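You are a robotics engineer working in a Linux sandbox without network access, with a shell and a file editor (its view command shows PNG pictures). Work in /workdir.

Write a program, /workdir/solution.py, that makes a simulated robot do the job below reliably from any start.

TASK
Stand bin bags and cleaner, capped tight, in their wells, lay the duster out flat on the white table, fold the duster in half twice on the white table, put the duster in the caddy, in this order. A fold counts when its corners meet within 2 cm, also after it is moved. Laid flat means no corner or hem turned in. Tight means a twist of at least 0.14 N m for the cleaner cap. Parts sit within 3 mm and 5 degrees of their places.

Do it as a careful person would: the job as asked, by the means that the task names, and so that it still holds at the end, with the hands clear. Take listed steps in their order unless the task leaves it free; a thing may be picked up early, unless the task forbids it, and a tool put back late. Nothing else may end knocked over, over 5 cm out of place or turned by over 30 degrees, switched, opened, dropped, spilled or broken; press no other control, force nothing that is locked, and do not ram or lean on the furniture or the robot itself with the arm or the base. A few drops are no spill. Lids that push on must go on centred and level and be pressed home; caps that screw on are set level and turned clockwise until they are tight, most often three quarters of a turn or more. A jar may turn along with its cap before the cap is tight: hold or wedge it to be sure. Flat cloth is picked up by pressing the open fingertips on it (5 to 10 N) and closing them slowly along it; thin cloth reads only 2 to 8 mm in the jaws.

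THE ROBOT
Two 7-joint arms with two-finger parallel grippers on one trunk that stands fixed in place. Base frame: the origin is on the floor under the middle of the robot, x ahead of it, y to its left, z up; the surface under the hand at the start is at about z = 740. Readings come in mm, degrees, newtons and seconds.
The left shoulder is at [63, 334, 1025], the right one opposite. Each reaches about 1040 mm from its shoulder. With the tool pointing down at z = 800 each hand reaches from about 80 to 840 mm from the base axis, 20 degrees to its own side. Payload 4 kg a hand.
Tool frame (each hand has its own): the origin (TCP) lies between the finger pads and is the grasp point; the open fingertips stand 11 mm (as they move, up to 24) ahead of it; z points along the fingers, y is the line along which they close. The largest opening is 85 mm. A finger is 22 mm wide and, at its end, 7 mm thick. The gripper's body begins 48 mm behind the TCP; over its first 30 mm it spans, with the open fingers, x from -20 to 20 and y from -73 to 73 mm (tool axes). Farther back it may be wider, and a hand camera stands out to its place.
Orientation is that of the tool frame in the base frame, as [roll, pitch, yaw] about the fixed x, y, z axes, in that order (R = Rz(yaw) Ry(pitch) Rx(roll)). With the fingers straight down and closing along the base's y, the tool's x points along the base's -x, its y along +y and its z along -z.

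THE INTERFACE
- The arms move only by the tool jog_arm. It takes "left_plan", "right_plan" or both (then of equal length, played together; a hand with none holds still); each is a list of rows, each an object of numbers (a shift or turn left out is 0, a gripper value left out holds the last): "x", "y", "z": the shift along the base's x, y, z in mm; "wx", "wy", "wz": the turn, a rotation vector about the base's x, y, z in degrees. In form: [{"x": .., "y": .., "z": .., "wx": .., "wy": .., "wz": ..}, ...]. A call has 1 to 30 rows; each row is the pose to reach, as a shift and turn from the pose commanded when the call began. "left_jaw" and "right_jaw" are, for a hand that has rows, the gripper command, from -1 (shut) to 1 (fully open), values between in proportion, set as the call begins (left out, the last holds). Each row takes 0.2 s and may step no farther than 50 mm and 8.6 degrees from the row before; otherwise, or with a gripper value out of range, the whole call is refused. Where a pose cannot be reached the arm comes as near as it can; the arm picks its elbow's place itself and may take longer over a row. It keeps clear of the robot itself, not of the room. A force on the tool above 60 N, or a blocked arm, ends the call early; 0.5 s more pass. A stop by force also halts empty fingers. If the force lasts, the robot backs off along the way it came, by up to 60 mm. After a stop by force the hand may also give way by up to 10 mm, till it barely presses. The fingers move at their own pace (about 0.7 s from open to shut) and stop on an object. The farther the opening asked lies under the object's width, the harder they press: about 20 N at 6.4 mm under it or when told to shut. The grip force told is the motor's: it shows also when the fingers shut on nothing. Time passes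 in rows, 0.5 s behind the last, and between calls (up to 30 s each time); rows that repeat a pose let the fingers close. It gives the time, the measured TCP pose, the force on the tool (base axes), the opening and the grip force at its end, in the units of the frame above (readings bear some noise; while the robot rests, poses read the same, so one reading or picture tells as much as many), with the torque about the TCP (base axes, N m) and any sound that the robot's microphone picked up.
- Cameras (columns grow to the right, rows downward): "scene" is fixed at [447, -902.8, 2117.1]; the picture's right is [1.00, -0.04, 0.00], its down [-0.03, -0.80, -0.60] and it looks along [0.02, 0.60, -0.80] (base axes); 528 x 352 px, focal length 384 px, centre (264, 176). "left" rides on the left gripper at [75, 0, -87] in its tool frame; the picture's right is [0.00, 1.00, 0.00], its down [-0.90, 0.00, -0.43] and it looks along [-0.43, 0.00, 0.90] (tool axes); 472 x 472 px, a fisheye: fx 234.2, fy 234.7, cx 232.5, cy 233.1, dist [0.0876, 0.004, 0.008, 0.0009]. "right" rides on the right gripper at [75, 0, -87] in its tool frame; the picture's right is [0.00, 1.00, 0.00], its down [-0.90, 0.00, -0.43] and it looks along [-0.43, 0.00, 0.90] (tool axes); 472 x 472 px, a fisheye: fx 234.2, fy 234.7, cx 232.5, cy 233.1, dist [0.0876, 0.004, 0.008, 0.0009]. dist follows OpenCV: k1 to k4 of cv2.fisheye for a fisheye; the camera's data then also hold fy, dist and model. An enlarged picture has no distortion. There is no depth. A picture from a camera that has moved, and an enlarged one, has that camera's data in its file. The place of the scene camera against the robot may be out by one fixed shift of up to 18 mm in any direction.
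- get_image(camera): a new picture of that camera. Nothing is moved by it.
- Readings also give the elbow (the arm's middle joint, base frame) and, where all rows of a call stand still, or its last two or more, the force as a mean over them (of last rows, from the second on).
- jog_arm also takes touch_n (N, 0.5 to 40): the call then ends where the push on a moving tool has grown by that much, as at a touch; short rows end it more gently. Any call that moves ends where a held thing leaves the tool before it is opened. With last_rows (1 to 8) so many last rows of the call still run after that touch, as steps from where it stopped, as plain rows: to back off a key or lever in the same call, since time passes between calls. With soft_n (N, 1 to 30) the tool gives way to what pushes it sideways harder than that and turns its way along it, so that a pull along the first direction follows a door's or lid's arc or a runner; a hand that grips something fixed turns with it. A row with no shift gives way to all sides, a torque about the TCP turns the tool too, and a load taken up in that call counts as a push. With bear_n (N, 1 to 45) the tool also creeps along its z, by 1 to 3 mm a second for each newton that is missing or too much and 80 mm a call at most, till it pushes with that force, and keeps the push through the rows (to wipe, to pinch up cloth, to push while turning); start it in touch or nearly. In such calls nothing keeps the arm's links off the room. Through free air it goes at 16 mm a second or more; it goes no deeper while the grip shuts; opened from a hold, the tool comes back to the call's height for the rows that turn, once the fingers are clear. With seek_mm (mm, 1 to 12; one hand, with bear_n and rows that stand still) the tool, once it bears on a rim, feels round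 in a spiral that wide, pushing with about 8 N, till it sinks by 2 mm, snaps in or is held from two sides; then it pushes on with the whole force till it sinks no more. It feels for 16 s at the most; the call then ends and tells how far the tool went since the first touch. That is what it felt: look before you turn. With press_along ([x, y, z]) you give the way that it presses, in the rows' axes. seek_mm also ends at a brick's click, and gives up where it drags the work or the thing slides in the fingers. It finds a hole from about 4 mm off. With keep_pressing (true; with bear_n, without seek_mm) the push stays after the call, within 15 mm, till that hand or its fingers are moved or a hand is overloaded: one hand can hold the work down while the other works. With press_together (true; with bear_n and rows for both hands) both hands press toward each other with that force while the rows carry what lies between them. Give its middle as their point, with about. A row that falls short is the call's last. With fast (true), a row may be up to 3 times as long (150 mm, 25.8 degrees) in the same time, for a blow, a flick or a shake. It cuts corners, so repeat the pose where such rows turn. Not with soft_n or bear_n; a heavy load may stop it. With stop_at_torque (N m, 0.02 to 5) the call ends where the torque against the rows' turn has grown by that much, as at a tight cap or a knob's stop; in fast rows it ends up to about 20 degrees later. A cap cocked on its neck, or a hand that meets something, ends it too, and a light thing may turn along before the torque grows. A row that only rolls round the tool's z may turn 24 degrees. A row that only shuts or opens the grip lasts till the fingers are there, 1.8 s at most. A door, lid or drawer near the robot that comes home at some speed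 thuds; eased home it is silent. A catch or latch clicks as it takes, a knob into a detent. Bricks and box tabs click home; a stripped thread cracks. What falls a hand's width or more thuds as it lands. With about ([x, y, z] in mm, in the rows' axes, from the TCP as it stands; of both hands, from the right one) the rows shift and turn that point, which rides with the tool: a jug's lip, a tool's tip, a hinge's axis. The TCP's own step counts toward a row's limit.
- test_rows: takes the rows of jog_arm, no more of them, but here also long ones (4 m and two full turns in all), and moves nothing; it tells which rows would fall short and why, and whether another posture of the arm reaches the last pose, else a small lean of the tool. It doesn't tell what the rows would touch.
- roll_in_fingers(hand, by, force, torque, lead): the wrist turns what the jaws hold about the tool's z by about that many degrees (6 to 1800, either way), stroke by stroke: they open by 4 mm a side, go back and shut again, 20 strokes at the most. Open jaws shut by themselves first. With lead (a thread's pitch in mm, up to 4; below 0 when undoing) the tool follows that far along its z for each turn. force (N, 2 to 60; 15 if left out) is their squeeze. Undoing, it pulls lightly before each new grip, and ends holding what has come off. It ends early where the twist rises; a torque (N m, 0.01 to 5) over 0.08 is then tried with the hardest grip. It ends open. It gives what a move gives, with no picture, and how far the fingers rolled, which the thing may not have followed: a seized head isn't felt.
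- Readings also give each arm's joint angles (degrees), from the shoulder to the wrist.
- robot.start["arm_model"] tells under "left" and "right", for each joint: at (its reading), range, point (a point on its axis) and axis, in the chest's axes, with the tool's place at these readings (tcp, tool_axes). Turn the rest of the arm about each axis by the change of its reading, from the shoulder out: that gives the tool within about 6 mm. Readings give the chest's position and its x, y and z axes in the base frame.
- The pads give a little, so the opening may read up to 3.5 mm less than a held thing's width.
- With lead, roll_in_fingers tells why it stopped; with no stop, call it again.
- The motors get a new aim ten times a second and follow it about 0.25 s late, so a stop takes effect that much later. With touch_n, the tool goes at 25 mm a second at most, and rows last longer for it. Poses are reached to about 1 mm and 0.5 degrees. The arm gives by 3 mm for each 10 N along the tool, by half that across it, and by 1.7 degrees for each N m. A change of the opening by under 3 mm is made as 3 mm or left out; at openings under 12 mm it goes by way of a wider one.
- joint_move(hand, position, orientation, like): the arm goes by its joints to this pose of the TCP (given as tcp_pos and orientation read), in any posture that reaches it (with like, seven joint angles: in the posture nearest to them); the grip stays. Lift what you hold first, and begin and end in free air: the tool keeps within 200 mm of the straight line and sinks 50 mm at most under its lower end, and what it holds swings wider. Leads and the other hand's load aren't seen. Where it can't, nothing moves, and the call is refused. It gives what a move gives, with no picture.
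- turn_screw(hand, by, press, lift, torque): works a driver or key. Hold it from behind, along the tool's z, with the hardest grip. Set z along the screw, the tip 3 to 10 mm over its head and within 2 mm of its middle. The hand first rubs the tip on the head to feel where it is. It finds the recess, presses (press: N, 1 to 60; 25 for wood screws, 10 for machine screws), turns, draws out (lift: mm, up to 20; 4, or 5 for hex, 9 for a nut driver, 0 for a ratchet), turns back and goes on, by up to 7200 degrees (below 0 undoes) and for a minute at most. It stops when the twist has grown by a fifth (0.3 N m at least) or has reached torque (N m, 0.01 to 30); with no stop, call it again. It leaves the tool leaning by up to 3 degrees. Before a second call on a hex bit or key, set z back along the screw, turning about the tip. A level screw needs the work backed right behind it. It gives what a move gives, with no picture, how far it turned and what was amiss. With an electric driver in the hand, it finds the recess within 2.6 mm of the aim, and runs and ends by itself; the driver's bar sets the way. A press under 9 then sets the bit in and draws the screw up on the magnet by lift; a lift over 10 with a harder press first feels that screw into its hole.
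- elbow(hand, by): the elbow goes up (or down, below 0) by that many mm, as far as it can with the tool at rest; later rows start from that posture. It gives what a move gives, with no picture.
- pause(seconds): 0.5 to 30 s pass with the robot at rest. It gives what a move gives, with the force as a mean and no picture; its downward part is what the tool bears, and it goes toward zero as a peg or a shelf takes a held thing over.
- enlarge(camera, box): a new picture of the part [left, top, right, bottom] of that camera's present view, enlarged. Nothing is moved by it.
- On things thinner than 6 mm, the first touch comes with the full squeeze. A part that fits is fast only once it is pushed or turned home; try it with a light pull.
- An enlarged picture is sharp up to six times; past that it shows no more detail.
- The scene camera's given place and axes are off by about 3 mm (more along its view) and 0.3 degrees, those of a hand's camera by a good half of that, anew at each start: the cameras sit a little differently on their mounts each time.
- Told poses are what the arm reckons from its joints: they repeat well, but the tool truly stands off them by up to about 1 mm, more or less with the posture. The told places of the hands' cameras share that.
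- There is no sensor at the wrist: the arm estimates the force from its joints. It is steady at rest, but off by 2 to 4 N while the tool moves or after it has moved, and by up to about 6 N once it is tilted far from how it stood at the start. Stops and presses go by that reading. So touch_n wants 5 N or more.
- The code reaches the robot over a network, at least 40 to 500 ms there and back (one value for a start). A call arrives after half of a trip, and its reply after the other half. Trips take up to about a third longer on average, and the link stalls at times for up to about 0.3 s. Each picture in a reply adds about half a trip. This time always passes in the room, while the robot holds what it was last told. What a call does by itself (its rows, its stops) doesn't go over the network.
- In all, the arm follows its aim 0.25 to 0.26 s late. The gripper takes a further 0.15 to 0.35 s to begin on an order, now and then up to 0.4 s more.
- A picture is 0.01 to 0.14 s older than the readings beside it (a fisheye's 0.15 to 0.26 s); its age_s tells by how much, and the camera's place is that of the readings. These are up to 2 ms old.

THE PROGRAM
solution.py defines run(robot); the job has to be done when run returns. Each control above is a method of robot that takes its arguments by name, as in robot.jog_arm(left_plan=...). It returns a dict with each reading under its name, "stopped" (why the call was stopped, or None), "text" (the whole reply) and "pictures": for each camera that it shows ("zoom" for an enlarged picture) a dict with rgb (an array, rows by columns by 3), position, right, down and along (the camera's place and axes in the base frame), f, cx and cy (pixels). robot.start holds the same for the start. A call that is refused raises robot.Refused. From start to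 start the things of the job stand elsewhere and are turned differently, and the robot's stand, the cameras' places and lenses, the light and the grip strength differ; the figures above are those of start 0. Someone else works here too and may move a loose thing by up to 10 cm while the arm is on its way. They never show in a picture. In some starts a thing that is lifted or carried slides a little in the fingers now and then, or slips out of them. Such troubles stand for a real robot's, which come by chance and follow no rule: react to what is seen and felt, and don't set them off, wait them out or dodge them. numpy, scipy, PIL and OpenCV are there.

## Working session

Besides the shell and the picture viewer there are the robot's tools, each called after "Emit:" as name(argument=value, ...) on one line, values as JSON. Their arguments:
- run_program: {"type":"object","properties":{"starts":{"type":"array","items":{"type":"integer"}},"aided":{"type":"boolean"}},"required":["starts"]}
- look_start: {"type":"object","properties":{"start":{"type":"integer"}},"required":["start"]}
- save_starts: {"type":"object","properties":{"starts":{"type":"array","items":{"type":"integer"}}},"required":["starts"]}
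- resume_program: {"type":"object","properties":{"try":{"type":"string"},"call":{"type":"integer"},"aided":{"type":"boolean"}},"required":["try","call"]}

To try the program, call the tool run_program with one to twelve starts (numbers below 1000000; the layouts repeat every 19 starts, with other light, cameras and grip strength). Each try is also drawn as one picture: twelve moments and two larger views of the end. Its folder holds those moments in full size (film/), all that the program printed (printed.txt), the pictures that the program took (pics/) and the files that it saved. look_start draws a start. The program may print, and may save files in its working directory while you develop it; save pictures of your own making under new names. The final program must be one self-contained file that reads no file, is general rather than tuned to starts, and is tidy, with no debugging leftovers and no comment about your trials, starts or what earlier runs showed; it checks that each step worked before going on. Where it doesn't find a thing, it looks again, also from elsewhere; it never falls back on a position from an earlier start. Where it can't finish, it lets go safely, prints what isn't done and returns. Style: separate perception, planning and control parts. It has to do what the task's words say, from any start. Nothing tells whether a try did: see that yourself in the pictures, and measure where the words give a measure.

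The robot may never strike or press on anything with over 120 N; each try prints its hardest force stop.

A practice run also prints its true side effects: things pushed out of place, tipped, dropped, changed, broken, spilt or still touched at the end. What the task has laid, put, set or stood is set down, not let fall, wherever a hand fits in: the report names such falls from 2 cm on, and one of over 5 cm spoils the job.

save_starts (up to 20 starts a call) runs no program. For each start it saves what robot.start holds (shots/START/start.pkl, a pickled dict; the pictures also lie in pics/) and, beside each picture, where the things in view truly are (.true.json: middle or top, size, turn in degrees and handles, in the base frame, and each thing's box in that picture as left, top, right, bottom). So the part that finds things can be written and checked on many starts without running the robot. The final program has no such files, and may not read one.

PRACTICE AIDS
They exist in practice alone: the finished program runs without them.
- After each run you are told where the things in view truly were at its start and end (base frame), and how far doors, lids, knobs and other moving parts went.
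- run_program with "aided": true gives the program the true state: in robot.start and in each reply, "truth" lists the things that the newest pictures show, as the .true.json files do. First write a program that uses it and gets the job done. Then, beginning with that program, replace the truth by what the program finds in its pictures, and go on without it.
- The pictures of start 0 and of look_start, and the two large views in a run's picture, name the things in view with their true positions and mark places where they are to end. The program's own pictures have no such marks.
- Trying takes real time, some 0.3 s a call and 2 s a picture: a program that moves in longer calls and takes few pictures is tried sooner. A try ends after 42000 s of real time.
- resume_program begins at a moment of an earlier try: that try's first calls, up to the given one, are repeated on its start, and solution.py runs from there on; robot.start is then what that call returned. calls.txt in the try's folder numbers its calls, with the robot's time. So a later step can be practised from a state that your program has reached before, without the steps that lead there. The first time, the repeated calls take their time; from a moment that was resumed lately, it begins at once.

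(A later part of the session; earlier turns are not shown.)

```bash
cd /workdir && cat src/a_geometry.py src/b_vision.py
```

```text
"""Pack the cleaning caddy: bin bags, capped cleaner, and the duster laid out and folded twice.

Parts: geometry, perception (pictures to places), planning (places to poses),
control (poses to robot calls) and the job itself.  Lengths are mm, angles degrees.
"""
import math
from dataclasses import dataclass, field, replace
from functools import cached_property
from itertools import product

import cv2
import numpy as np
from scipy import ndimage, optimize, signal
from scipy.spatial.transform import Rotation

# ======================================================================
# Geometry
# ======================================================================

HANDS = ("left", "right")
TABLE_Z = 740.0
TABLE_SIZE = np.array([580.0, 1200.0])
FINGERS_DOWN = np.diag([-1.0, 1.0, -1.0])


def vec(*values):
    return np.array(values, float)


def at_height(point, z):
    return vec(point[0], point[1], z)


def norm(v):
    return float(np.linalg.norm(v))


def unit(v):
    return np.asarray(v, float) / max(norm(v), 1e-9)


def heading(v):
    return math.degrees(math.atan2(v[1], v[0]))


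def direction(angle):
    return vec(math.cos(math.radians(angle)), math.sin(math.radians(angle)))


def wrap(angle, period=360.0):
    return (angle + period / 2) % period - period / 2


def cross2(a, b):
    return a[0] * b[1] - a[1] * b[0]


def left_of(v):
    return vec(-v[1], v[0])


def turn_matrix(rotvec):
    return Rotation.from_rotvec(rotvec, degrees=True).as_matrix()


def turn_between(start, end):
    return Rotation.from_matrix(end @ start.T).as_rotvec(degrees=True)


@dataclass
class Pose:
    """A tool pose: fingers down, turned by `yaw`, their tips then swung out by `lean` (x, y)."""
    point: np.ndarray
    yaw: float
    lean: np.ndarray = field(default_factory=lambda: np.zeros(2))

    @property
    def axes(self):
        swing = turn_matrix([self.lean[1], -self.lean[0], 0.0])
        return swing @ turn_matrix([0.0, 0.0, self.yaw]) @ FINGERS_DOWN

    def shifted(self, x=0.0, y=0.0, z=0.0):
        return replace(self, point=self.point + vec(x, y, z))

    def at(self, z):
        return replace(self, point=at_height(self.point, z))

    def backed(self, distance):
        return replace(self, point=self.point - self.axes[:, 2] * distance)

    def toward(self, other, share):
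        return Pose(self.point + (other.point - self.point) * share,
                    self.yaw + (other.yaw - self.yaw) * share,
                    self.lean + (other.lean - self.lean) * share)

    @staticmethod
    def from_axes(point, axes, yaw_near):
        along = axes[:, 2]
        lean = unit(along[:2]) * math.degrees(math.acos(np.clip(-along[2], -1, 1)))
        level = turn_matrix([-lean[1], lean[0], 0.0]) @ axes
        return Pose(point, yaw_near + wrap(heading(level[:, 1]) - 90 - yaw_near), lean)


class Camera:
    """Projection of one picture, pinhole or fisheye."""

    def __init__(self, data):
        self.rgb = data.get("rgb")
        self.position = np.asarray(data["position"], float)
        self.axes = np.array([data["right"], data["down"], data["along"]], float)
        self.focal = vec(data["f"], data.get("fy", data["f"]))
        self.centre = vec(data["cx"], data["cy"])
        self.dist = np.asarray(data["dist"], float) if data.get("model") == "fisheye" else None

    def _fisheye_radius(self, angle):
        return angle * (1 + sum(k * angle ** (2 * i + 2) for i, k in enumerate(self.dist)))

    def project(self, points):
        local = (np.asarray(points, float) - self.position) @ self.axes.T
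        if self.dist is None:
            scale = 1 / np.maximum(local[..., 2], 1e-6)
        else:
            radius = np.hypot(local[..., 0], local[..., 1]) + 1e-9
            scale = self._fisheye_radius(np.arctan2(radius, local[..., 2])) / radius
        return self.centre + self.focal * local[..., :2] * scale[..., None] + PIXEL_SHIFT

    def rays(self, pixels):
        flat = (np.asarray(pixels, float) - PIXEL_SHIFT - self.centre) / self.focal
        depth = np.ones(flat.shape[:-1])
        if self.dist is not None:
            radius = np.linalg.norm(flat, axis=-1) + 1e-9
            angles = np.linspace(0, 1.5, 600)
            angle = np.interp(radius, self._fisheye_radius(angles), angles)
            flat, depth = flat * (np.sin(angle) / radius)[..., None], np.cos(angle)
        rays = np.concatenate([flat, depth[..., None]], -1) @ self.axes
        return rays / np.linalg.norm(rays, axis=-1, keepdims=True)

    def slide(self, point, z):
        """The place at height z that lies on the same line of sight as `point`."""
        ray = np.asarray(point, float) - self.position
        return self.position + ray * ((z - self.position[2]) / ray[..., 2:3])


PIXEL_SHIFT = -0.5


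# ======================================================================
# Perception
# ======================================================================

class TopView:
    """Pictures from one viewpoint, redrawn as seen from straight above on the level z.

    Rows run along x and columns along y; later pictures cover earlier ones.
    """

    def __init__(self, cameras, centre, half, z, step):
        self.camera, self.z, self.step = cameras[0], z, step
        half = np.broadcast_to(np.asarray(half, float), 2)
        self.origin = np.asarray(centre, float)[:2] - half
        rows, columns = np.mgrid[:int(2 * half[0] / step), :int(2 * half[1] / step)]
        self.places = np.dstack([self.origin[0] + rows * step, self.origin[1] + columns * step,
                                 np.full(rows.shape, z)])
        self.rgb = np.ones(rows.shape + (3,), np.float32)
        self.seen = np.zeros(rows.shape, bool)
        for camera in cameras:
            pixels = camera.project(self.places).astype(np.float32)
            last = vec(*camera.rgb.shape[1::-1]) - 1
            margin = np.minimum(pixels, last - pixels).min(-1)
            share = np.where(self.seen, np.clip((margin - 2) / 12, 0, 1), margin > 0)[..., None]
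            drawn = cv2.remap(camera.rgb.astype(np.float32), pixels[..., 0], pixels[..., 1], cv2.INTER_CUBIC,
                              borderMode=cv2.BORDER_REPLICATE)
            self.rgb += (share * (drawn.clip(1, 255) - self.rgb)).astype(np.float32)
            self.seen |= margin > 0

    def place(self, cell):
        return self.origin + np.asarray(cell, float) * self.step

    def cell(self, place):
        return (np.asarray(place, float)[..., :2] - self.origin) / self.step

    def sample(self, image, places):
        cells = np.moveaxis(self.cell(places), -1, 0)
        return ndimage.map_coordinates(np.asarray(image, np.float32), cells, order=1, mode="nearest")

    def disc(self, diameter):
        size = int(diameter / self.step) | 1
        return cv2.getStructuringElement(cv2.MORPH_ELLIPSE, (size, size))

    def morph(self, image, operation, diameter):
        if image.dtype == bool:
            return cv2.morphologyEx(image.astype(np.uint8), operation, self.disc(diameter)) > 0
        return cv2.morphologyEx(image, operation, self.disc(diameter))

    def blur(self, image, sigma):
        return cv2.GaussianBlur(np.asarray(image, np.float32), (0, 0), sigma / self.step)

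    def outline_of(self, mask):
        contours, _ = cv2.findContours(mask.astype(np.uint8), cv2.RETR_EXTERNAL, cv2.CHAIN_APPROX_NONE)
        return self.place(max(contours, key=len)[:, 0, ::-1]) if contours else np.zeros((0, 2))


def largest_patch(mask):
    labels, count = ndimage.label(mask)
    if not count:
        return mask
    return ndimage.binary_fill_holes(labels == 1 + np.argmax(np.bincount(labels.ravel())[1:]))


def colour_gains(rgb):
    """The factors that take out the colour cast which the brightest grey parts of a picture show."""
    pixels = rgb.reshape(-1, 3)[::7].astype(float)
    grey = pixels[pixels.min(1) > 0.7 * pixels.max(1)]
    white = grey[grey.sum(1) >= np.percentile(grey.sum(1), 70)].mean(0)
    return (white.mean() / white).astype(np.float32)


def ramp(values, low, high):
    return np.clip((values - low) / (high - low), 0, 1)


def colour_shares(rgb):
    """How much each pixel is of the caddy's blue, of the cleaner's teal, and black."""
    red, green, blue = np.moveaxis(rgb.astype(np.float32), -1, 0)
    blueness = ramp(np.minimum(blue - red, 2.5 * (blue - green)) / (blue + 10), 0.12, 0.24)
    teal = ramp((green - red) / (green + 10), 0.05, 0.2) * ramp((green - blue) / (green + 10), 0.0, 0.05)
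    teal *= ramp((blue - red) / (green + 10), -0.02, 0.04)
    black = ramp(green / np.percentile(green, 85), 0.6, 0.4) * (1 - blueness) * (1 - teal)
    return {"blue": blueness, "teal": teal, "black": black}


# ----------------------------------------------------------------------
# Table and caddy
# ----------------------------------------------------------------------

@dataclass
class Table:
    """The white table's top, from its near right corner `low` to its far left corner `high`."""
    low: np.ndarray
    high: np.ndarray

    def holds(self, places, margin=0.0):
        places = np.asarray(places)[..., :2]
        return ((places > self.low + margin) & (places < self.high - margin)).all(-1)


def find_table(camera):
    """The table, from a picture of its near and left edges; None if they do not show."""
    view = TopView([camera], (370, 400), (230, 400), TABLE_Z, 2.0)
    light = np.log(view.blur(view.rgb.mean(-1), 1.5) + 10)
    grey = view.blur(view.rgb[..., 2], 2) > 0.7 * view.blur(view.rgb[..., 1], 2) - 3
    usable = view.morph(view.seen & grey, cv2.MORPH_ERODE, 16)
    usable[:6] = usable[-6:] = usable[:, :6] = usable[:, -6:] = False

    def edges(light, usable, sign):
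        light = ndimage.uniform_filter1d(light, 7, axis=1)
        rise = np.roll(light, -1, axis=0) - np.roll(light, 1, axis=0)
        step = rise - (np.roll(rise, 4, axis=0) + np.roll(rise, -4, axis=0)) / 2
        sharp = np.tanh(np.minimum(np.abs(rise), np.abs(step)) / 0.04) * usable * np.where(rise * sign > 0, 1, 0.55)
        share = sharp.sum(1) / np.maximum(usable.sum(1), 0.6 * usable.shape[1])
        rising = np.where(share > 0.62, (np.abs(rise) * usable).sum(1), 0)
        return np.flatnonzero((rising > 0) & (rising == ndimage.maximum_filter1d(rising, 21)))

    middle = slice(0, int(view.cell(vec(0, 480))[1]))
    near = edges(light[:, middle], usable[:, middle], 1)
    if not len(near):
        return None
    top = slice(near[-1] + 5, near[-1] + 130)
    left = edges(light[top].T, usable[top].T, -1)
    left = left[left > middle.stop]
    if not len(left):
        return None
    corner = view.place((near[-1], left[0]))
    return Table(corner - vec(0, TABLE_SIZE[1]), corner + vec(TABLE_SIZE[0], 0))


CADDY_SIZE = vec(220, 300)
CADDY_RIM_Z = TABLE_Z + 30
WELL_RIM_Z = TABLE_Z + 45
CADDY_FLOOR_Z = TABLE_Z + 4
TRAY_HALF = 107.0


@dataclass
class Caddy:
    """The caddy's middle and the way from its wells to its tray."""
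    middle: np.ndarray
    to_tray: np.ndarray

    def place(self, across, along):
        return self.middle + vec(self.to_tray[1], -self.to_tray[0]) * across + self.to_tray * along

    def gap(self, places):
        """How far the places lie outside the caddy's walls."""
        offset = np.asarray(places)[..., :2] - self.middle
        local = np.abs(np.stack([cross2(offset.T, self.to_tray).T, offset @ self.to_tray], -1))
        return np.linalg.norm(np.maximum(local - CADDY_SIZE / 2, 0), axis=-1)

    @property
    def tray(self):
        return self.place(0, 40)


def blue_patch(cameras, table):
    """The outline of the largest blue patch over the table, at the height of the caddy's rim."""
    view = TopView(cameras, (table.low + table.high) / 2, TABLE_SIZE / 2, CADDY_RIM_Z, 1.5)
    mask = view.morph((colour_shares(view.rgb)["blue"] > 0.5) & view.seen, cv2.MORPH_OPEN, 4)
    outline = view.outline_of(largest_patch(view.morph(mask, cv2.MORPH_CLOSE, 12)))
    return outline if len(outline) > 200 else None


def fit_caddy(outline):
    """The caddy, if the outline is that of its whole rim; the wells are taken to be to the right."""
    middle, sides, angle = cv2.minAreaRect(outline.astype(np.float32))
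    if np.abs(np.sort(sides) - CADDY_SIZE).max() > 9:
        return None
    lengthwise = direction(angle + (90 if sides[1] > sides[0] else 0))
    return Caddy(vec(*middle), lengthwise * np.sign(lengthwise[1]))


# ----------------------------------------------------------------------
# Round things
# ----------------------------------------------------------------------

@dataclass(frozen=True)
class Round:
    """A round thing.

    `rims` are the radii of the circles on its top, whose edge has the colour `top`, if any.
    Its side has the colour `side` at the `marked` heights and not at the `plain` ones.
    """
    name: str
    radius: float
    height: float
    rims: tuple
    top: str
    side: str = ""
    marked: tuple = ()
    plain: tuple = ()


ROLL = Round("bin bag roll", 18.0, 120.0, (18.0,), "black", "black", (8, 30, 53, 97, 113), (66, 84))
BOTTLE = Round("cleaner bottle", 25.0, 140.0, (3.5, 11.5, 12.5), "", "teal", (51, 96.5), (20, 36, 112))
CAP = Round("cleaner cap", 17.0, 21.0, (17.0,), "teal", "teal", (4, 17))
CAPPED = replace(BOTTLE, name="capped cleaner", height=147.0, rims=CAP.rims, top=CAP.top)
SMALL_WELL = Round("small well", 23.0, 45.0, (20.8, 22.6), "blue")
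LARGE_WELL = Round("large well", 30.0, 45.0, (25.8, 28.0, 29.9), "blue")
WELL_PLACES = {SMALL_WELL: (-56, -112), LARGE_WELL: (52, -112)}


class SideView:
    """One picture's colours, for asking where on the table a round thing shows."""

    def __init__(self, camera, table):
        self.camera, self.table = camera, table
        self.shares = colour_shares(camera.rgb)

    def _sample(self, colour, points, against_table):
        pixels = self.camera.project(points)
        share = ndimage.map_coordinates(self.shares[colour], np.moveaxis(pixels[..., ::-1], -1, 0), order=1)
        if colour == "black" and against_table:
            share *= self.table.holds(self.camera.slide(points, TABLE_Z), 3)
        return share

    def match(self, thing, feet, axis):
        """From 0 to 1, how like the thing the picture is where it would run from `feet` along `axis`."""
        front = self.camera.position - feet
        front -= np.outer(front @ axis, axis)
        front /= np.linalg.norm(front, axis=1, keepdims=True) + 1e-9
        side = np.cross(axis, front)

        def share(height, offsets, against_table=True):
            return np.mean([self._sample(thing.side, feet + axis * height + front * ahead + side * aside,
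                                         against_table) for ahead, aside in offsets], axis=0)

        def facing(height):
            return share(height, [direction(angle) * thing.radius for angle in (-50, -17, 17, 50)],
                         against_table=height * axis[2] < 20)

        beside = [(0, -thing.radius - 7), (0, thing.radius + 7)]
        marks = [facing(height) - 0.7 * share(height, beside) for height in thing.marked]
        plain = np.mean([facing(height) for height in thing.plain or (-6, thing.height + 6)], axis=0)
        if thing is CAP and axis[2]:
            marks.append(share(thing.height, [(ahead, aside) for ahead in (-10, 0, 10) for aside in (-10, 0, 10)]))
            plain = share(thing.height, [(-thing.radius - 7, 0)]) + share(0, [(thing.radius + 7, 0)])
        return (np.min(marks, axis=0) + np.mean(marks, axis=0)) / 2 - 0.6 * plain


def level_axes(angles):
    return [np.append(direction(angle), 0) for angle in angles]


def likely_places(views, thing, low, high, axes=((0, 0, 1),), step=3.0):
    """(match, middle, axis) of the places between two corners that look most like the thing."""
    grid = np.mgrid[low[0]:high[0]:step, low[1]:high[1]:step].reshape(2, -1).T
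    found = []
    for axis in np.asarray(axes, float):
        height = thing.height / 2 if axis[2] else thing.radius
        middles = np.column_stack([grid, np.full(len(grid), TABLE_Z + height)])
        matches = np.array([view.match(thing, middles - axis * thing.height / 2, axis) for view in views])
        match = (np.sort(matches, axis=0)[-2:].mean(0)).clip(0)
        for _ in range(3):
            best = match.argmax()
            found.append((float(match[best]), middles[best], axis))
            match[np.linalg.norm(grid - grid[best], axis=1) < 30] = 0
    return sorted(found, key=lambda place: -place[0])


def find_rims(camera, thing, near, reach):
    """The middle of the thing's top within `reach` of `near`, and from 0 to 1 how clearly it shows."""
    outer = max(thing.rims) + 2
    view = TopView([camera], near, reach + outer, near[2], 0.25)
    slope_x, slope_y = np.gradient(np.log(view.blur(view.rgb[..., 0], 0.3) + 10))
    slope = (slope_x + 1j * slope_y) * view.seen
    edges = slope ** 2 / (np.abs(slope) ** 2 + 0.007 ** 2)
    half = int(outer / view.step)
    x, y = np.mgrid[-half:half + 1, -half:half + 1] * view.step
    rings = sum(np.exp(-0.5 * ((np.hypot(x, y) - radius) / 0.25) ** 2) for radius in thing.rims)
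    score = signal.fftconvolve(edges, rings / rings.sum() * np.exp(-2j * np.arctan2(y, x)), "same").real
    score[np.linalg.norm(view.places[..., :2] - near[:2], axis=-1) > reach] = 0
    peak = np.unravel_index(score.argmax(), score.shape)
    if score[peak] <= 0:
        return near, 0.0
    labels, _ = ndimage.label(score > 0.85 * score[peak])
    middle = view.place(ndimage.center_of_mass(score * (labels == labels[peak])))
    rim = middle + np.array([direction(angle) for angle in range(0, 360, 10)]) * (outer - 3)
    shares = {colour: view.sample(share, rim).mean() for colour, share in colour_shares(view.rgb).items()}
    fits = shares[thing.top] > 0.4 if thing.top else shares["blue"] + shares["teal"] < 0.4
    return at_height(middle, near[2]), float(score[peak] * fits)


def shows_hollow(camera, top):
    """Whether the cap, seen from straight above, shows its dark inside."""
    view = TopView([camera], top, CAP.radius, top[2], 0.5)
    spokes = np.array([direction(angle) for angle in range(0, 360, 10)])
    inside, rim = (view.sample(view.rgb[..., 1], top[:2] + spokes * radius) for radius in (9, 15))
    return np.median(inside / rim) < 0.7
```

```bash
cd /workdir && cat src/c_cloth_vision.py src/e_planning.py
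```

```text
# ----------------------------------------------------------------------
# The duster
# ----------------------------------------------------------------------

DUSTER_SIDE = 292.0
RUN_STEP = 2.0


@dataclass
class Corner:
    """A corner of the duster: its tip, the headings of its two hems and how clearly it shows."""
    tip: np.ndarray
    hems: tuple
    score: float

    @property
    def inward(self):
        return unit(direction(self.hems[0]) + direction(self.hems[1]))


@dataclass
class Folded:
    """The folded duster: the two ends of its near edge, the way along that edge, its size and its area."""
    left_end: np.ndarray
    right_end: np.ndarray
    left: np.ndarray
    size: np.ndarray
    area: float

    @property
    def ahead(self):
        return -left_of(self.left)

    @property
    def middle(self):
        return (self.left_end + self.right_end + self.ahead * self.size[0]) / 2


class ClothView(TopView):
    """The duster's green, its dark hem and its outline in a top view."""

    def __init__(self, cameras, centre, half, z, step):
        super().__init__(cameras, centre, half, z, step)
        red, green, blue = np.moveaxis(self.blur(self.rgb, 0.7), -1, 0)
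        tint = (green - np.maximum(red, blue)) / (green + 8)
        self.green = (tint > 0.13) & (red > blue - 0.12 * green) & self.seen
        self.green = self.morph(self.green, cv2.MORPH_OPEN, 3)
        around = self.morph(green, cv2.MORPH_CLOSE, 9)
        darkness = (around - green) / (around + 4)
        greyness = np.clip((0.42 - tint) / 0.2, 0, 1)
        near_green = self.morph(self.green, cv2.MORPH_DILATE, 13)
        self.hem = np.clip((darkness - 0.12) / 0.25, 0, 1) * greyness * near_green * self.seen
        self.mask = largest_patch(self.morph(self.green | (self.hem > 0.5), cv2.MORPH_CLOSE, 5))

    @property
    def area(self):
        return self.mask.sum() * self.step ** 2

    def outline(self):
        return resampled(self.outline_of(self.mask), RUN_STEP)

    @cached_property
    def corners(self):
        """The places where two hems end in a right angle round green cloth, the clearest first."""
        seeds = self.place(np.argwhere((self.hem > 0.4) & self.morph(self.mask, cv2.MORPH_DILATE, 7)))
        if not len(seeds):
            return []
        headings = np.arange(0, 360, 6)
        spokes = np.array([direction(a) for a in headings])

        def along(image, radii):
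            return self.sample(image, seeds[:, None, None] + spokes[None, :, None] * radii[:, None])

        hem = self.blur(self.morph(self.hem, cv2.MORPH_DILATE, 2), 0.6)
        stretches = along(hem, np.linspace(3, 19, 9)).reshape(len(seeds), -1, 3, 3).mean(-1)
        arm = 0.5 * (stretches.min(-1) + stretches.mean(-1))
        onward = np.roll(along(hem, np.linspace(6, 14, 4)).mean(-1), len(headings) // 2, axis=1)
        fill = along(self.green & (self.hem < 0.3), np.linspace(8, 16, 3)).mean(-1)
        best = np.full(len(seeds), -1.0)
        best_hems = np.zeros((len(seeds), 2))
        for gap in range(10, 21):
            inside = np.mean([np.roll(fill, -k, axis=1) for k in range(4, gap - 3)], axis=0)
            score = (np.minimum(arm, np.roll(arm, -gap, axis=1)) * inside
                     - 0.5 * np.maximum(onward, np.roll(onward, -gap, axis=1))
                     - 0.25 * ((gap - 15) / 5) ** 2)
            first = score.argmax(1)
            better = score.max(1) > best
            best[better] = score.max(1)[better]
            best_hems[better] = np.stack([headings[first], headings[first] + 6 * gap], 1)[better]
        found = []
        for i in np.argsort(-best):
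            if best[i] < 0.5:
                break
            if all(norm(seeds[i] - other.tip[:2]) > 6 for other in found):
                found.append(Corner(at_height(seeds[i], self.z), tuple(best_hems[i]), float(best[i])))
        return found

    def corners_near(self, place, inward, reach):
        """The tips of the clear corners within `reach` of the place that open toward `inward`."""
        return [corner.tip[:2] for corner in self.corners
                if norm(corner.tip[:2] - place[:2]) < reach and corner.inward @ unit(inward) > 0.8]

    def flat_corners(self):
        """The four corners, anticlockwise from the near right one, if the duster lies flat; else None."""
        outline = self.outline()
        if self.area < 0.96 * DUSTER_SIDE ** 2 or sum(map(len, self.hem_runs())) < 0.94 * len(outline):
            return None
        turn = wrap(cv2.minAreaRect(outline.astype(np.float32))[2], 90)
        corners = []
        for inward in (direction(turn + angle) for angle in (45, 135, -135, -45)):
            corners += self.corners_near(outline[np.argmin(outline @ inward)], inward, 10)[:1]
        sides = np.linalg.norm(np.roll(corners, 1, axis=0) - corners, axis=-1)
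        return np.array(corners) if len(corners) == 4 and np.abs(sides - DUSTER_SIDE).max() < 14 else None

    def folded(self):
        """The duster's outline, taken as a rectangle with its open edges to the robot and to the sides."""
        outline = self.outline()
        left = direction(90 + wrap(cv2.minAreaRect(outline.astype(np.float32))[2], 90))
        ahead = -left_of(left)
        x = outline @ ahead
        ends = []
        for side in (left, -left):
            y = outline @ side
            behind, within = x - x.min(), y.max() - y
            near_edge = x[(behind < 40) & (within > 15) & (within < 60)]
            side_edge = y[(within < 40) & (behind > 15) & (behind < 70)]
            ends.append(ahead * np.median(np.append(near_edge, x.min()))
                        + side * np.median(np.append(side_edge, y.max())))
        return Folded(*ends, left, vec(np.ptp(x), np.ptp(outline @ left)), self.area)

    def corner_tips(self, near, outward):
        """Of the corners stacked near there: the uppermost one's tip, and the tips that stand out most."""
        faces = self.morph(self.green & (self.hem < 0.3) & self.mask, cv2.MORPH_OPEN, 2.5)
        tips = []
        for region, turn in ((largest_patch(faces), 0), (faces, -28), (faces, 0), (faces, 28)):
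            places = self.place(np.argwhere(region))
            nearness = np.maximum(np.linalg.norm(places - near, axis=1) - 55, 0)
            reach = places @ direction(heading(outward) + turn) - 2 * nearness
            tips.append(places[reach > reach.max() - 0.7].mean(0) + unit(outward) * 4)
        return np.array(tips)

    def hem_runs(self):
        """The stretches of hem that lie on the outline without a kink, each with the cloth on its left."""
        outline = self.outline()
        if len(outline) < 60:
            return []
        outline = ndimage.gaussian_filter1d(outline, 1.5, axis=0, mode="wrap")
        ahead, behind = np.roll(outline, -6, axis=0) - outline, outline - np.roll(outline, 6, axis=0)
        bend = np.abs(np.arctan2(cross2(behind.T, ahead.T), (behind * ahead).sum(1)))
        kink = (bend > math.radians(38)) & (bend == ndimage.maximum_filter1d(bend, 9, mode="wrap"))
        dark = self.sample(self.morph(self.hem, cv2.MORPH_DILATE, 7), outline)
        hem = ndimage.median_filter(dark, 7, mode="wrap") > 0.4
        breaks = np.flatnonzero(kink | ~hem)
        if not len(breaks):
            return []
        twice = np.vstack([outline, outline])
        ends = np.append(breaks[1:], breaks[0] + len(outline))
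        return sorted((twice[start:end + 1] for start, end in zip(breaks, ends) if end - start > 15),
                      key=len, reverse=True)


def resampled(loop, step):
    """The closed line, anticlockwise, with its points `step` apart."""
    if len(loop) < 3:
        return loop
    if cv2.contourArea(loop.astype(np.float32), oriented=True) < 0:
        loop = loop[::-1]
    loop = ndimage.gaussian_filter1d(loop, 1.5, axis=0, mode="wrap")
    loop = np.vstack([loop, loop[:1]])
    lengths = np.append(0, np.cumsum(np.linalg.norm(np.diff(loop, axis=0), axis=1)))
    return np.column_stack([np.interp(np.arange(0, lengths[-1], step), lengths, part) for part in loop.T])


# ======================================================================
# Planning
# ======================================================================

SHOULDERS = {"left": vec(60, 330, 1025), "right": vec(60, -330, 1025)}
UPPER_ARM, FOREARM, WRIST_TO_TCP = 421.0, 314.0, 310.0
CAMERA_ON_TOOL = vec(75, 0, -87)


def other(hand):
    return HANDS[hand == "left"]


def outward(hand, point):
    return unit(np.asarray(point)[:2] - SHOULDERS[hand][:2])


def easy_yaw(hand, point):
    """The yaw at which the last wrist joint is in the middle of its range."""
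    return 180 + heading(outward(hand, point))


def yaw_closing_along(hand, point, line, then_turn=0.0):
    """The yaw that shuts the fingers along `line` and leaves the wrist room for a later turn."""
    middle = easy_yaw(hand, point) - then_turn / 2
    return middle + wrap(heading(line) - 90 - middle, 180)


def comfortable(hand, pose):
    """Whether the arm, elbow up, reaches the pose with its elbow and wrist clear of their ends."""
    along = pose.axes[:, 2]
    reach = pose.point - WRIST_TO_TCP * along - SHOULDERS[hand]
    span = norm(reach)
    if not 262 < span < 724:
        return False
    pitch = (math.atan2(reach[2], norm(reach[:2]))
             - math.acos((FOREARM ** 2 + span ** 2 - UPPER_ARM ** 2) / (2 * FOREARM * span)))
    forearm = np.append(unit(reach[:2]) * math.cos(pitch), math.sin(pitch))
    return forearm @ along > math.cos(math.radians(108))


def within_reach(hand, pose):
    """The pose, leaning as little as it must for the arm to reach it."""
    out = outward(hand, pose.point)
    near = norm(pose.point[:2] - SHOULDERS[hand][:2]) < 300 and pose.point[2] < 900
    for extra in range(80):
        leaning = replace(pose, lean=pose.lean + out * (-extra if near else extra))
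        if comfortable(hand, leaning):
            return leaning
    return pose


def strain(hand, pose):
    """How much more than the pose asks the hand has to lean to get there."""
    reached = within_reach(hand, pose)
    return norm(reached.lean - pose.lean) if comfortable(hand, reached) else 90.0


def tips_ahead(opening):
    return float(np.interp(opening, (20, 32, 45, 60, 70, 85), (24, 23.3, 22, 19, 16.5, 11)))


def tips_pose(hand, tips, yaw, lean=(0, 0), opening=0.0):
    """The pose that has the middle of the fingertips at `tips`."""
    pose = Pose(tips, yaw, vec(*lean))
    lean = within_reach(hand, pose.backed(tips_ahead(opening))).lean
    return replace(pose, lean=lean).backed(tips_ahead(opening))


def viewing_pose(hand, target, distance, yaw=180.0):
    """A pose whose camera sees `target` from `distance` above, well clear of the fingers."""
    pose = Pose(np.asarray(target, float), yaw)
    for _ in range(4):
        point = target - pose.axes @ (CAMERA_ON_TOOL + vec(0, 0, distance))
        pose = within_reach(hand, Pose(point, yaw, pose.lean * 0.5))
    return pose


def slanting_view(target, azimuth, elevation, height=170.0):
    """A pose whose camera sees `target` from that side, with the fingers out of the way."""
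    eye = target + np.append(direction(azimuth) / math.tan(math.radians(elevation)), 1) * height
    pose = Pose(eye, azimuth + 90, direction(azimuth) * -15)
    return replace(pose, point=eye - pose.axes @ CAMERA_ON_TOOL)


def plan_rows(starts, goals, steps):
    """Poses, one list a hand and all equally long, that run through the goals in even steps."""
    rows = {hand: [pose] for hand, pose in starts.items()}
    for index, step in enumerate(steps):
        legs = {hand: (rows[hand][-1], within_reach(hand, way[min(index, len(way) - 1)]))
                for hand, way in goals.items()}
        count = max(math.ceil(max(norm(b.point - a.point) / step, norm(turn_between(a.axes, b.axes)) / 8,
                                  abs(b.yaw - a.yaw) / 8, 0.1)) for a, b in legs.values())
        while True:
            fresh = {hand: [within_reach(hand, a.toward(b, (i + 1) / count)) for i in range(count)]
                     for hand, (a, b) in legs.items()}
            if count > 200 or all(norm(turn_between(a.axes, b.axes)) < 8.4 for hand, poses in fresh.items()
                                  for a, b in zip(poses, poses[1:])):
                break
            count += 1 + count // 4
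        for hand, poses in fresh.items():
            rows[hand] += poses
    return rows


@dataclass(frozen=True)
class Hold:
    """How a thing is held from above: how far its foot hangs below the TCP, and how wide it is there."""
    thing: Round
    hang: float
    width: float


HOLDS = {hold.thing: hold for hold in (Hold(ROLL, 98, 36), Hold(BOTTLE, 102, 50), Hold(CAP, 26, 34),
                                       Hold(CAPPED, 150, 34))}


def side_hold(top):
    """The left hand's pose round a standing bottle, its camera uppermost and clear of the cap."""
    return Pose(at_height(top + vec(0, 3, 0), TABLE_Z + 40), 90.0, vec(0, -75))


def hand_outline(opening):
    """Points on the outside of the hand, in its tool frame."""
    half = opening / 2
    parts = [((-11, 11), (-half - 14, half + 14), (-24, 0)),
             ((-20, 20), (-half - 32, half + 32), (20, 50)),
             ((-20, 20), (-70, -35, 35, 70), (60, 90)),
             ((-55, 0, 50, 100), (-17, 17), (85, 120)),
             ((-40, 0, 40, 80), (-48, 0, 48), (145,))]
    return np.array([(x, y, -behind) for xs, ys, behinds in parts for x in xs for y in ys for behind in behinds])


def clearance(pose, opening, standing, caddy):
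    """How near the hand comes to the caddy and to the things, given as {thing: middle of its top}."""
    points = pose.point + hand_outline(opening) @ pose.axes.T
    gaps = [np.hypot(caddy.gap(points), np.maximum(points[:, 2] - WELL_RIM_Z, 0))]
    for thing, top in standing.items():
        aside = np.linalg.norm(points[:, :2] - top[:2], axis=1) - thing.radius
        gaps.append(np.hypot(np.maximum(aside, 0), np.maximum(points[:, 2] - top[2] - 4, 0)))
    return float(np.min(gaps))


def clearest_grasp(hand, point, opening, standing, caddy):
    """The upright pose at the point that keeps the hand clear with the least turn of the wrist."""
    poses = [Pose(point, 180.0 + turn) for turn in range(-135, 136, 15)]
    return max(poses, key=lambda pose: min(clearance(pose, opening, standing, caddy), 25)
               - abs(pose.yaw - easy_yaw(hand, point)) / 40)


def passing_height(start, end, load, standing, caddy):
    """The height at which the hand and its load clear everything on the straight way between two poses."""
    foot = [np.append(direction(angle) * load.thing.radius * share, load.hang)
            for angle in range(0, 360, 30) for share in (0.5, 1)]
    outline = np.vstack([hand_outline(load.width), foot])
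    poses = [start.toward(end, share).at(0) for share in np.linspace(0, 1, 40)]
    parts = np.vstack([pose.point + outline @ pose.axes.T for pose in poses])
    under = np.where(caddy.gap(parts) < 15, WELL_RIM_Z, TABLE_Z)
    for thing, top in standing.items():
        near = np.linalg.norm(parts[:, :2] - top[:2], axis=1) < thing.radius + 25
        under[near] = np.maximum(under[near], top[2])
    return float((under - parts[:, 2]).max()) + 20


def free_spot(wanted, table, caddy, standing, room):
    """The place on the table nearest to `wanted` with so much room round it."""
    spots = wanted + np.mgrid[-200:201:10, -200:201:10].reshape(2, -1).T
    free = table.holds(spots, 60) & (caddy.gap(spots) > 70)
    for top in standing.values():
        free &= np.linalg.norm(spots - top[:2], axis=1) > room
    return spots[np.argmin(np.linalg.norm(spots - wanted, axis=1) + 1e4 * ~free)]
```

```bash
cd /workdir && cat src/f_cloth_planning.py src/g_control.py
```

```text
# ----------------------------------------------------------------------
# Pinches on the duster
# ----------------------------------------------------------------------

@dataclass(frozen=True)
class Stack:
    """How so many layers are pinched.

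    The inner finger presses on them `bite` in from their edge.  The outer one, lower by `drop`,
    sweeps the edge in till it stands between the pads as a ridge about `ridge` wide.
    """
    layers: int
    bite: float
    drop: float
    ridge: float

    @property
    def opening(self):
        return self.bite + 8

    @property
    def top(self):
        return TABLE_Z + 2 + 4 * self.layers


SINGLE, DOUBLE, FOURFOLD = Stack(1, 44, 0, 6), Stack(2, 54, 4, 10), Stack(4, 50, 12, 16)
CORNER_INSET = 22.0


@dataclass(frozen=True)
class Pinch:
    """A hand's pinch with its inner finger on `pin`; `inward` points from the outer finger to it."""
    hand: str
    pin: np.ndarray
    inward: np.ndarray
    yaw: float
    stack: Stack = SINGLE
    tilt: float = 0.0
    centred: bool = False

    @staticmethod
    def on_edge(hand, edge, inward, yaw=None, stack=SINGLE):
        yaw = yaw_closing_along(hand, edge, inward) if yaw is None else yaw
        return Pinch(hand, edge + inward * stack.bite, inward, yaw, stack)

    def pose(self, opening, z):
        """The pose at that opening, with the inner fingertip on the pin at the height z."""
        lean = math.asin(min(self.stack.drop / (opening + 7), 0.38))
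        to_middle = np.append(self.inward * math.cos(lean), math.sin(lean)) * -opening / 2 * (not self.centred)
        return Pose(at_height(self.pin, z) + to_middle, self.yaw,
                    self.inward * math.degrees(lean) + left_of(self.inward) * self.tilt).backed(tips_ahead(opening))

    @property
    def start(self):
        return self.pose(self.stack.opening, self.stack.top)

    def possible(self, table, caddy, most_strain=6):
        return (table.holds(self.pin - self.inward * self.stack.bite, 6)
                and abs(self.yaw - easy_yaw(self.hand, self.pin)) < 160
                and clearance(self.start, self.stack.opening, {}, caddy) > 4
                and strain(self.hand, self.start) <= most_strain)


def flat_middle(table, caddy):
    """Where the duster is laid out: beside the caddy and as near as both hands work well."""
    return vec(max(table.low[0] + 20, 310), caddy.middle[1] + CADDY_SIZE[1] / 2 + 50) + DUSTER_SIDE / 2


def hem_point(run, distance):
    """The point so far along a line that has the cloth on its left, and the way into the cloth."""
    index = round(distance / RUN_STEP)
    inward = left_of(unit(run[min(index + 7, len(run) - 1)] - run[max(index - 7, 0)]))
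    return run[index] + inward * 2, inward


def run_length(run):
    return (len(run) - 1) * RUN_STEP


@dataclass
class Spread:
    """Two pinches on one hem, `span` apart along it; the cloth is to trail toward `side` * x."""
    pinches: dict
    span: float
    side: int

    @property
    def chord(self):
        return self.pinches["left"].pin - self.pinches["right"].pin

    @property
    def turn(self):
        return wrap(90 - heading(self.chord))

    def end_yaw(self, hand):
        pinch = self.pinches[hand]
        return pinch.yaw + self.turn + wrap(heading(vec(self.side, 0)) - heading(pinch.inward) - self.turn)

    def spare_room(self, middle):
        """The gap between the hands where they are nearest; none if a wrist would come to its end."""
        room = min(norm(self.chord), self.span)
        for hand, way in zip(HANDS, (1, -1)):
            if abs(self.end_yaw(hand) - easy_yaw(hand, middle + vec(-100, way * 100))) > 160:
                return 0.0
            room -= 55 if direction(self.end_yaw(hand) + 180)[1] * way > 0 else 100
        return room

    def ways(self, middle):
        """Lift the duster till it hangs from the taut hem, then lay it down, drawing it along."""
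        bite = SINGLE.bite
        end = middle + vec(self.side * (bite - DUSTER_SIDE / 2), (DUSTER_SIDE - 2 * CORNER_INSET - self.span) / 4)
        start = (self.pinches["left"].pin + self.pinches["right"].pin) / 2
        hung = end + vec(self.side * (DUSTER_SIDE - 6), 0)
        ways = {}
        for hand, way in zip(HANDS, (1, -1)):
            yaw, end_yaw = self.pinches[hand].yaw, self.end_yaw(hand)
            ways[hand] = []
            for share, height in ((0, 70), (0.2, 170), (0.4, 240), (0.6, 290), (0.8, 330), (1, 330)):
                width = norm(self.chord) + (self.span - 3 - norm(self.chord)) * share
                aside = direction(heading(self.chord) + self.turn * share) * way * width / 2
                tips = at_height(start + (hung - start) * share + aside, TABLE_Z + height)
                ways[hand].append(tips_pose(hand, tips, yaw + (end_yaw - yaw) * share))
            for place, height in ((hung, 255), (end + vec(self.side * 76, 0), 36), (end, 10)):
                ways[hand].append(tips_pose(hand, at_height(place + aside, TABLE_Z + height), end_yaw))
        return ways


def plan_spread(runs, table, caddy, chance):
    """The widest two-handed hold on one of the hems; None if none is wide enough."""
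    middle = flat_middle(table, caddy)
    best, best_worth = None, 0.0
    for run in runs:
        luck = chance.uniform(0, 25)
        for insets in product(CORNER_INSET + 2 + vec(0, 25, 50, 80), repeat=2):
            span = run_length(run) - sum(insets)
            if span < 125 or span > DUSTER_SIDE - 30 or span + luck < best_worth:
                continue
            ends = [hem_point(run, insets[0]), hem_point(run, run_length(run) - insets[1])]
            for side, *flips in product((1, -1), (0, 180, -180), (0, 180, -180)):
                spread = Spread({hand: Pinch.on_edge(hand, *end, yaw_closing_along(hand, *end) + flip)
                                 for hand, end, flip in zip(HANDS, ends[::side], flips)}, span, side)
                room = spread.spare_room(middle)
                worth = span + luck - abs(spread.turn) / 6 - max(60 - room, 0) / 4
                if (worth > best_worth and room > 15 and abs(spread.turn) < 95
                        and all(pinch.possible(table, caddy) for pinch in spread.pinches.values())):
                    best, best_worth = spread, worth
    return best


def plan_trail(view, table, caddy, chance):
    """A left-handed pinch, at a corner if there is one, and the yaw at which the cloth trails from it."""
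    options = []
    for run in view.hem_runs():
        length = run_length(run)
        for tip, distance, aslant in ((run[0], CORNER_INSET, 45), (run[-1], length - CORNER_INSET, -45)):
            edge, inward = hem_point(run, distance)
            at_corner = view.corners_near(tip, direction(heading(inward) - aslant), 10)
            options.append((min(length, 120) + 100 * bool(at_corner), edge, inward, aslant, SINGLE))
    outline = view.outline()
    for distance in np.arange(20, run_length(outline) - 20, 40):
        edge, inward = hem_point(outline, distance)
        options.append((norm(edge - outline.mean(0)) / 4, edge, inward, 0, DOUBLE))
    for _, edge, inward, aslant, stack in sorted(options, key=lambda option: chance.uniform(0, 70) - option[0]):
        turn = wrap(-90 + aslant - heading(inward))
        pinch = Pinch.on_edge("left", edge, inward, yaw_closing_along("left", edge, inward, turn), stack)
        if pinch.possible(table, caddy, most_strain=15):
            return pinch, turn
    return None


def trail_way(pinch, turn, middle):
    """Lift the duster till it hangs free, then lay it down, drawing it away from the caddy."""
    x = middle[0] - 20
    stops = [(x, middle[1] + 60, 330), (x, middle[1] - 110, 420), (x, middle[1] + 140, 90), (x, middle[1] + 230, 10)]
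    return ([tips_pose("left", at_height(pinch.pin, TABLE_Z + 110), pinch.yaw)]
            + [tips_pose("left", vec(x, y, TABLE_Z + height), pinch.yaw + turn) for x, y, height in stops])


# ----------------------------------------------------------------------
# Ways of the two folds and into the tray
# ----------------------------------------------------------------------

RIDGE = Stack(1, 36, 0, 6)
RIDGE_SKEW = 2.5
SECOND_FOLD_OVERSHOOT = 11.0
OVERHANG = 28.0


def ridge_pinches(corners):
    """Pinches on both ends of the flat duster's middle line.

    The line is a little askew, so that the lower layer gets the extra length
    which it needs to go round the upper one in the second fold.
    """
    ends = {"left": (corners[2] + corners[3]) / 2, "right": (corners[0] + corners[1]) / 2}
    left = unit(ends["left"] - ends["right"])
    ahead = -left_of(left)
    return {hand: Pinch(hand, ends[hand] - side * (left * 12 + ahead * RIDGE_SKEW), ahead,
                        heading(left) + 90 + 90 * side, RIDGE, centred=True)
            for hand, side in zip(HANDS, (1, -1))}


def strip_edge(table, caddy):
    """Where the middle of the open edge is to lie after the first fold."""
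    return vec(max(table.low[0] + 70, 380), flat_middle(table, caddy)[1] + 40)


def ridge_ways(pinches, edge):
    """Lift the middle line till both halves hang together, then lay them down with their ends at `edge`."""
    start = (pinches["left"].pin + pinches["right"].pin) / 2
    chord = pinches["left"].pin - pinches["right"].pin
    turn = wrap(90 - heading(chord))
    ways = {}
    for (hand, pinch), side in zip(pinches.items(), (1, -1)):
        lifted = pinch.pin + (edge - start) * vec(0, 0.4)
        ways[hand] = [tips_pose(hand, at_height(lifted, TABLE_Z + 160), pinch.yaw)]
        for along, height, lean in ((-54, 150, 25), (-54, 128, 25), (-4, 105, 25), (46, 75, 25), (86, 40, 25),
                                    (116, 12, 25), (126, 10, 0)):
            tips = at_height(edge + vec(along, side * norm(chord) / 2), TABLE_Z + height)
            ways[hand].append(tips_pose(hand, tips, pinch.yaw + turn, (-lean, 0)))
    return ways


def end_pinch(strip):
    return Pinch.on_edge("left", strip.right_end + strip.ahead * 60, strip.left, stack=DOUBLE)


def flip_way(pinch, strip):
    """An arch from the strip's right end to its left one, on which the hand turns that end over."""
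    start = at_height(pinch.pin, DOUBLE.top)
    goal = at_height(strip.left_end + strip.ahead * 60 + strip.left * (SECOND_FOLD_OVERSHOOT - DOUBLE.bite),
                     TABLE_Z + 29)
    way = []
    for share in np.arange(1, 11) / 10:
        gone = share / 2 + (1 - math.cos(math.pi * share)) / 4
        tips = start + (goal - start) * gone + vec(0, 0, 85 * math.sin(math.pi * share))
        way.append(tips_pose(pinch.hand, tips, pinch.yaw, strip.left * -60 * ramp(share, 0.2, 0.8)))
    return way


def overhang_place(table):
    """Where the folded duster's open corner stands out over the table's near edge, for the left hand."""
    return vec(table.low[0] - OVERHANG, 370)


CLAMP_HEADING = -75.0


def clamp_pose(tips, lean, turn=0.0, roll=0.0):
    """The left hand, reaching in from the left with one finger over the other till it is rolled."""
    way = CLAMP_HEADING + turn
    return Pose(tips, way + 270 + roll, direction(way) * lean).backed(tips_ahead(0))


def tray_way(clamped, caddy):
    """Lift the duster by its corners till it hangs, take it over the tray and lay it down, drawing it along."""
    way = [clamp_pose(at_height(clamped + vec(x, y), TABLE_Z + height), lean, roll=roll)
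           for x, y, height, lean, roll in ((3, 0, 30, 66, 8), (22, -8, 80, 60, 27), (50, -25, 130, 54, 44),
                                            (80, -45, 225, 48, 55))]
    turn = heading(caddy.to_tray) - 90
    return way + [clamp_pose(at_height(caddy.place(x - 60, y + 62), TABLE_Z + height), lean, turn, roll)
                  for x, y, height, lean, roll in ((115, -48, 225, 48, 55), (115, -48, 170, 48, 55),
                                                   (98, -38, 138, 48, 50), (68, -22, 106, 48, 41),
                                                   (38, -10, 78, 53, 27), (12, -2, 52, 55, 11), (0, 0, 38, 55, 0))]


# ======================================================================
# Control
# ======================================================================

FULLY_OPEN = 85.0
MOST_ROWS = 30


class Trouble(Exception):
    """A step did not work; the message says what was seen or felt."""


class Lost(Trouble):
    """A thing shows in none of the looks for it."""


class Rig:
    """The robot's two hands and their cameras, moved and aimed in the base frame."""

    def __init__(self, robot):
        self.robot = robot
        self.reading = dict(robot.start)
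        self.lenses = {}
        self.gains = {}
        self.camera_error = {hand: np.zeros(3) for hand in HANDS}

    def call(self, name, **arguments):
        try:
            reply = getattr(self.robot, name)(**arguments)
        except self.robot.Refused as refusal:
            raise Trouble(f"the robot refused {name} ({refusal})") from refusal
        self.reading.update(reply)
        return reply

    # Readings

    def point(self, hand):
        return vec(*self.reading[hand + "_tcp_pos"])

    def axes(self, hand):
        return Rotation.from_euler("xyz", self.reading[hand + "_orientation"], degrees=True).as_matrix()

    def pose(self, hand):
        last_joint = self.reading[hand + "_joint angles"][6] * (-1 if hand == "left" else 1)
        return Pose.from_axes(self.point(hand), self.axes(hand), easy_yaw(hand, self.point(hand)) + last_joint)

    def opening(self, hand):
        return self.reading[hand + "_opening"]

    def force(self, hand):
        return vec(*self.reading[hand + "_wrist_force"])

    def twist(self, hand):
        return self.reading[hand + "_ft_torque"][2]

    # Moves

    @staticmethod
    def _jaws(hands, opening):
        if opening is None:
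            return {}
        return {hand + "_jaw": float(np.clip(2 * opening / FULLY_OPEN - 1, -1, 1)) for hand in hands}

    @staticmethod
    def _row(base, pose):
        values = (*(pose.point - base.point), *turn_between(base.axes, pose.axes))
        return {key: round(float(value), 3) for key, value in zip(("x", "y", "z", "wx", "wy", "wz"), values)}

    def move(self, goals, step=45.0, opening=None, hold=0, **options):
        """Take each hand through its goals, `step` mm a row; tell whether nothing cut the move short."""
        goals = {hand: way if isinstance(way, list) else [way] for hand, way in goals.items()}
        legs = max(len(way) for way in goals.values())
        rows = plan_rows({hand: self.pose(hand) for hand in goals}, goals, np.broadcast_to(step, legs))
        rows = {hand: self._eased(poses) + poses[-1:] * hold for hand, poses in rows.items()}
        total = max(len(poses) for poses in rows.values())
        rows = {hand: poses[:1] * (total - len(poses)) + poses for hand, poses in rows.items()}
        for first in range(0, total - 1, MOST_ROWS):
            plans = {hand + "_plan": [self._row(poses[first], pose)
                                      for pose in poses[first + 1:first + 1 + MOST_ROWS]]
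                     for hand, poses in rows.items()}
            reply = self.call("jog_arm", **plans, **self._jaws(goals, opening), **options)
            if reply["stopped"] or "out of reach" in reply["text"]:
                return False
        return True

    @staticmethod
    def _eased(poses):
        """The poses with more of them in front where the first one has far to lean."""
        extra = int(norm(turn_between(poses[0].axes, poses[1].axes)) / 8.4)
        return [poses[0].toward(poses[1], i / (extra + 1)) for i in range(extra + 1)] + poses[1:]

    def insist(self, goals, **options):
        """Move, and go on if cloth that slides off the fingers has ended the call."""
        return self.move(goals, **options) or self.move(goals, **options)

    def aim(self, hand, pose):
        """Go to the pose, and correct what is left of the arm's error."""
        pose = within_reach(hand, pose)
        for _ in range(3):
            self.move({hand: pose})
            if norm(self.point(hand) - pose.point) < 0.4 and norm(turn_between(self.axes(hand), pose.axes)) < 0.25:
                return

    def travel(self, hand, pose, height, **options):
        """Go to the pose by way of at least that height."""
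        now = self.pose(hand)
        return self.move({hand: [now.at(max(now.point[2], height)), pose.at(max(pose.point[2], height)), pose]},
                         **options)

    def stay(self, hands, rows, opening=None, **options):
        plans = {hand + "_plan": [{"z": 0.0}] * rows for hand in hands}
        return self.call("jog_arm", **plans, **self._jaws(hands, opening), **options)

    def bear(self, hands, force):
        """Creep down till each hand presses with about that force."""
        for _ in range(4):
            self.stay(hands, 4, bear_n=force, press_along=[0, 0, -1])
            if all(self.force(hand)[2] > force - 3 for hand in hands):
                return

    def roll(self, hand, angle, **options):
        """Turn the hand about the upright, anticlockwise seen from above."""
        steps = math.ceil(abs(angle) / (10 if options else 20))
        rows = [{"wz": angle * (step + 1) / steps} for step in range(steps)]
        return self.call("jog_arm", **{hand + "_plan": rows + rows[-1:]}, **options)

    def unwind(self, hand, pose):
        """Go by the joints to the pose, with the elbow up and the wrist untwisted."""
        side = -1 if hand == "left" else 1
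        like = [side * heading(outward(hand, pose.point)), 20, 0, 85, 0, 75,
                side * (pose.yaw - easy_yaw(hand, pose.point))]
        orientation = Rotation.from_matrix(pose.axes).as_euler("xyz", degrees=True)
        self.call("joint_move", hand=hand, position=pose.point.tolist(), orientation=orientation.tolist(),
                  like=[float(angle) for angle in like])

    # Pictures

    def picture(self, hand):
        data = self.call("get_image", camera=hand)["pictures"][hand]
        to_tool = self.axes(hand).T
        self.lenses[hand] = (data, to_tool @ (data["position"] - self.point(hand)),
                             {key: to_tool @ data[key] for key in ("right", "down", "along")})
        if hand not in self.gains:
            self.gains[hand] = colour_gains(data["rgb"])
        return self._camera(hand, data)

    def _camera(self, hand, data):
        return Camera({**data, "rgb": data["rgb"] * self.gains[hand],
                       "position": data["position"] - self.axes(hand) @ self.camera_error[hand]})

    def close_up(self, hand, centre, half):
        """An enlarged picture of the level square round `centre`; None if that is out of view."""
        if hand not in self.lenses:
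            self.picture(hand)
        data, mount, axes = self.lenses[hand]
        tool = self.axes(hand)
        lens = Camera({**data, "position": self.point(hand) + tool @ mount,
                       **{key: tool @ axis for key, axis in axes.items()}})
        square = vec((1, 1, 0), (1, -1, 0), (-1, 1, 0), (-1, -1, 0), (1, 0, 0), (-1, 0, 0), (0, 1, 0), (0, -1, 0))
        pixels = lens.project(centre + square * np.append(np.broadcast_to(half, 2), 0))
        size = vec(*lens.rgb.shape[1::-1])
        low, high = np.clip(pixels.min(0), 20, size - 20), np.clip(pixels.max(0), 20, size - 20)
        if (high - low).min() < 12:
            return None
        box = [int(low[0]), int(low[1]), math.ceil(high[0]), math.ceil(high[1])]
        return self.enlarged(hand, box)

    def enlarged(self, hand, box):
        if hand not in self.lenses:
            self.picture(hand)
        return self._camera(hand, self.call("enlarge", camera=hand, box=box)["pictures"]["zoom"])
```

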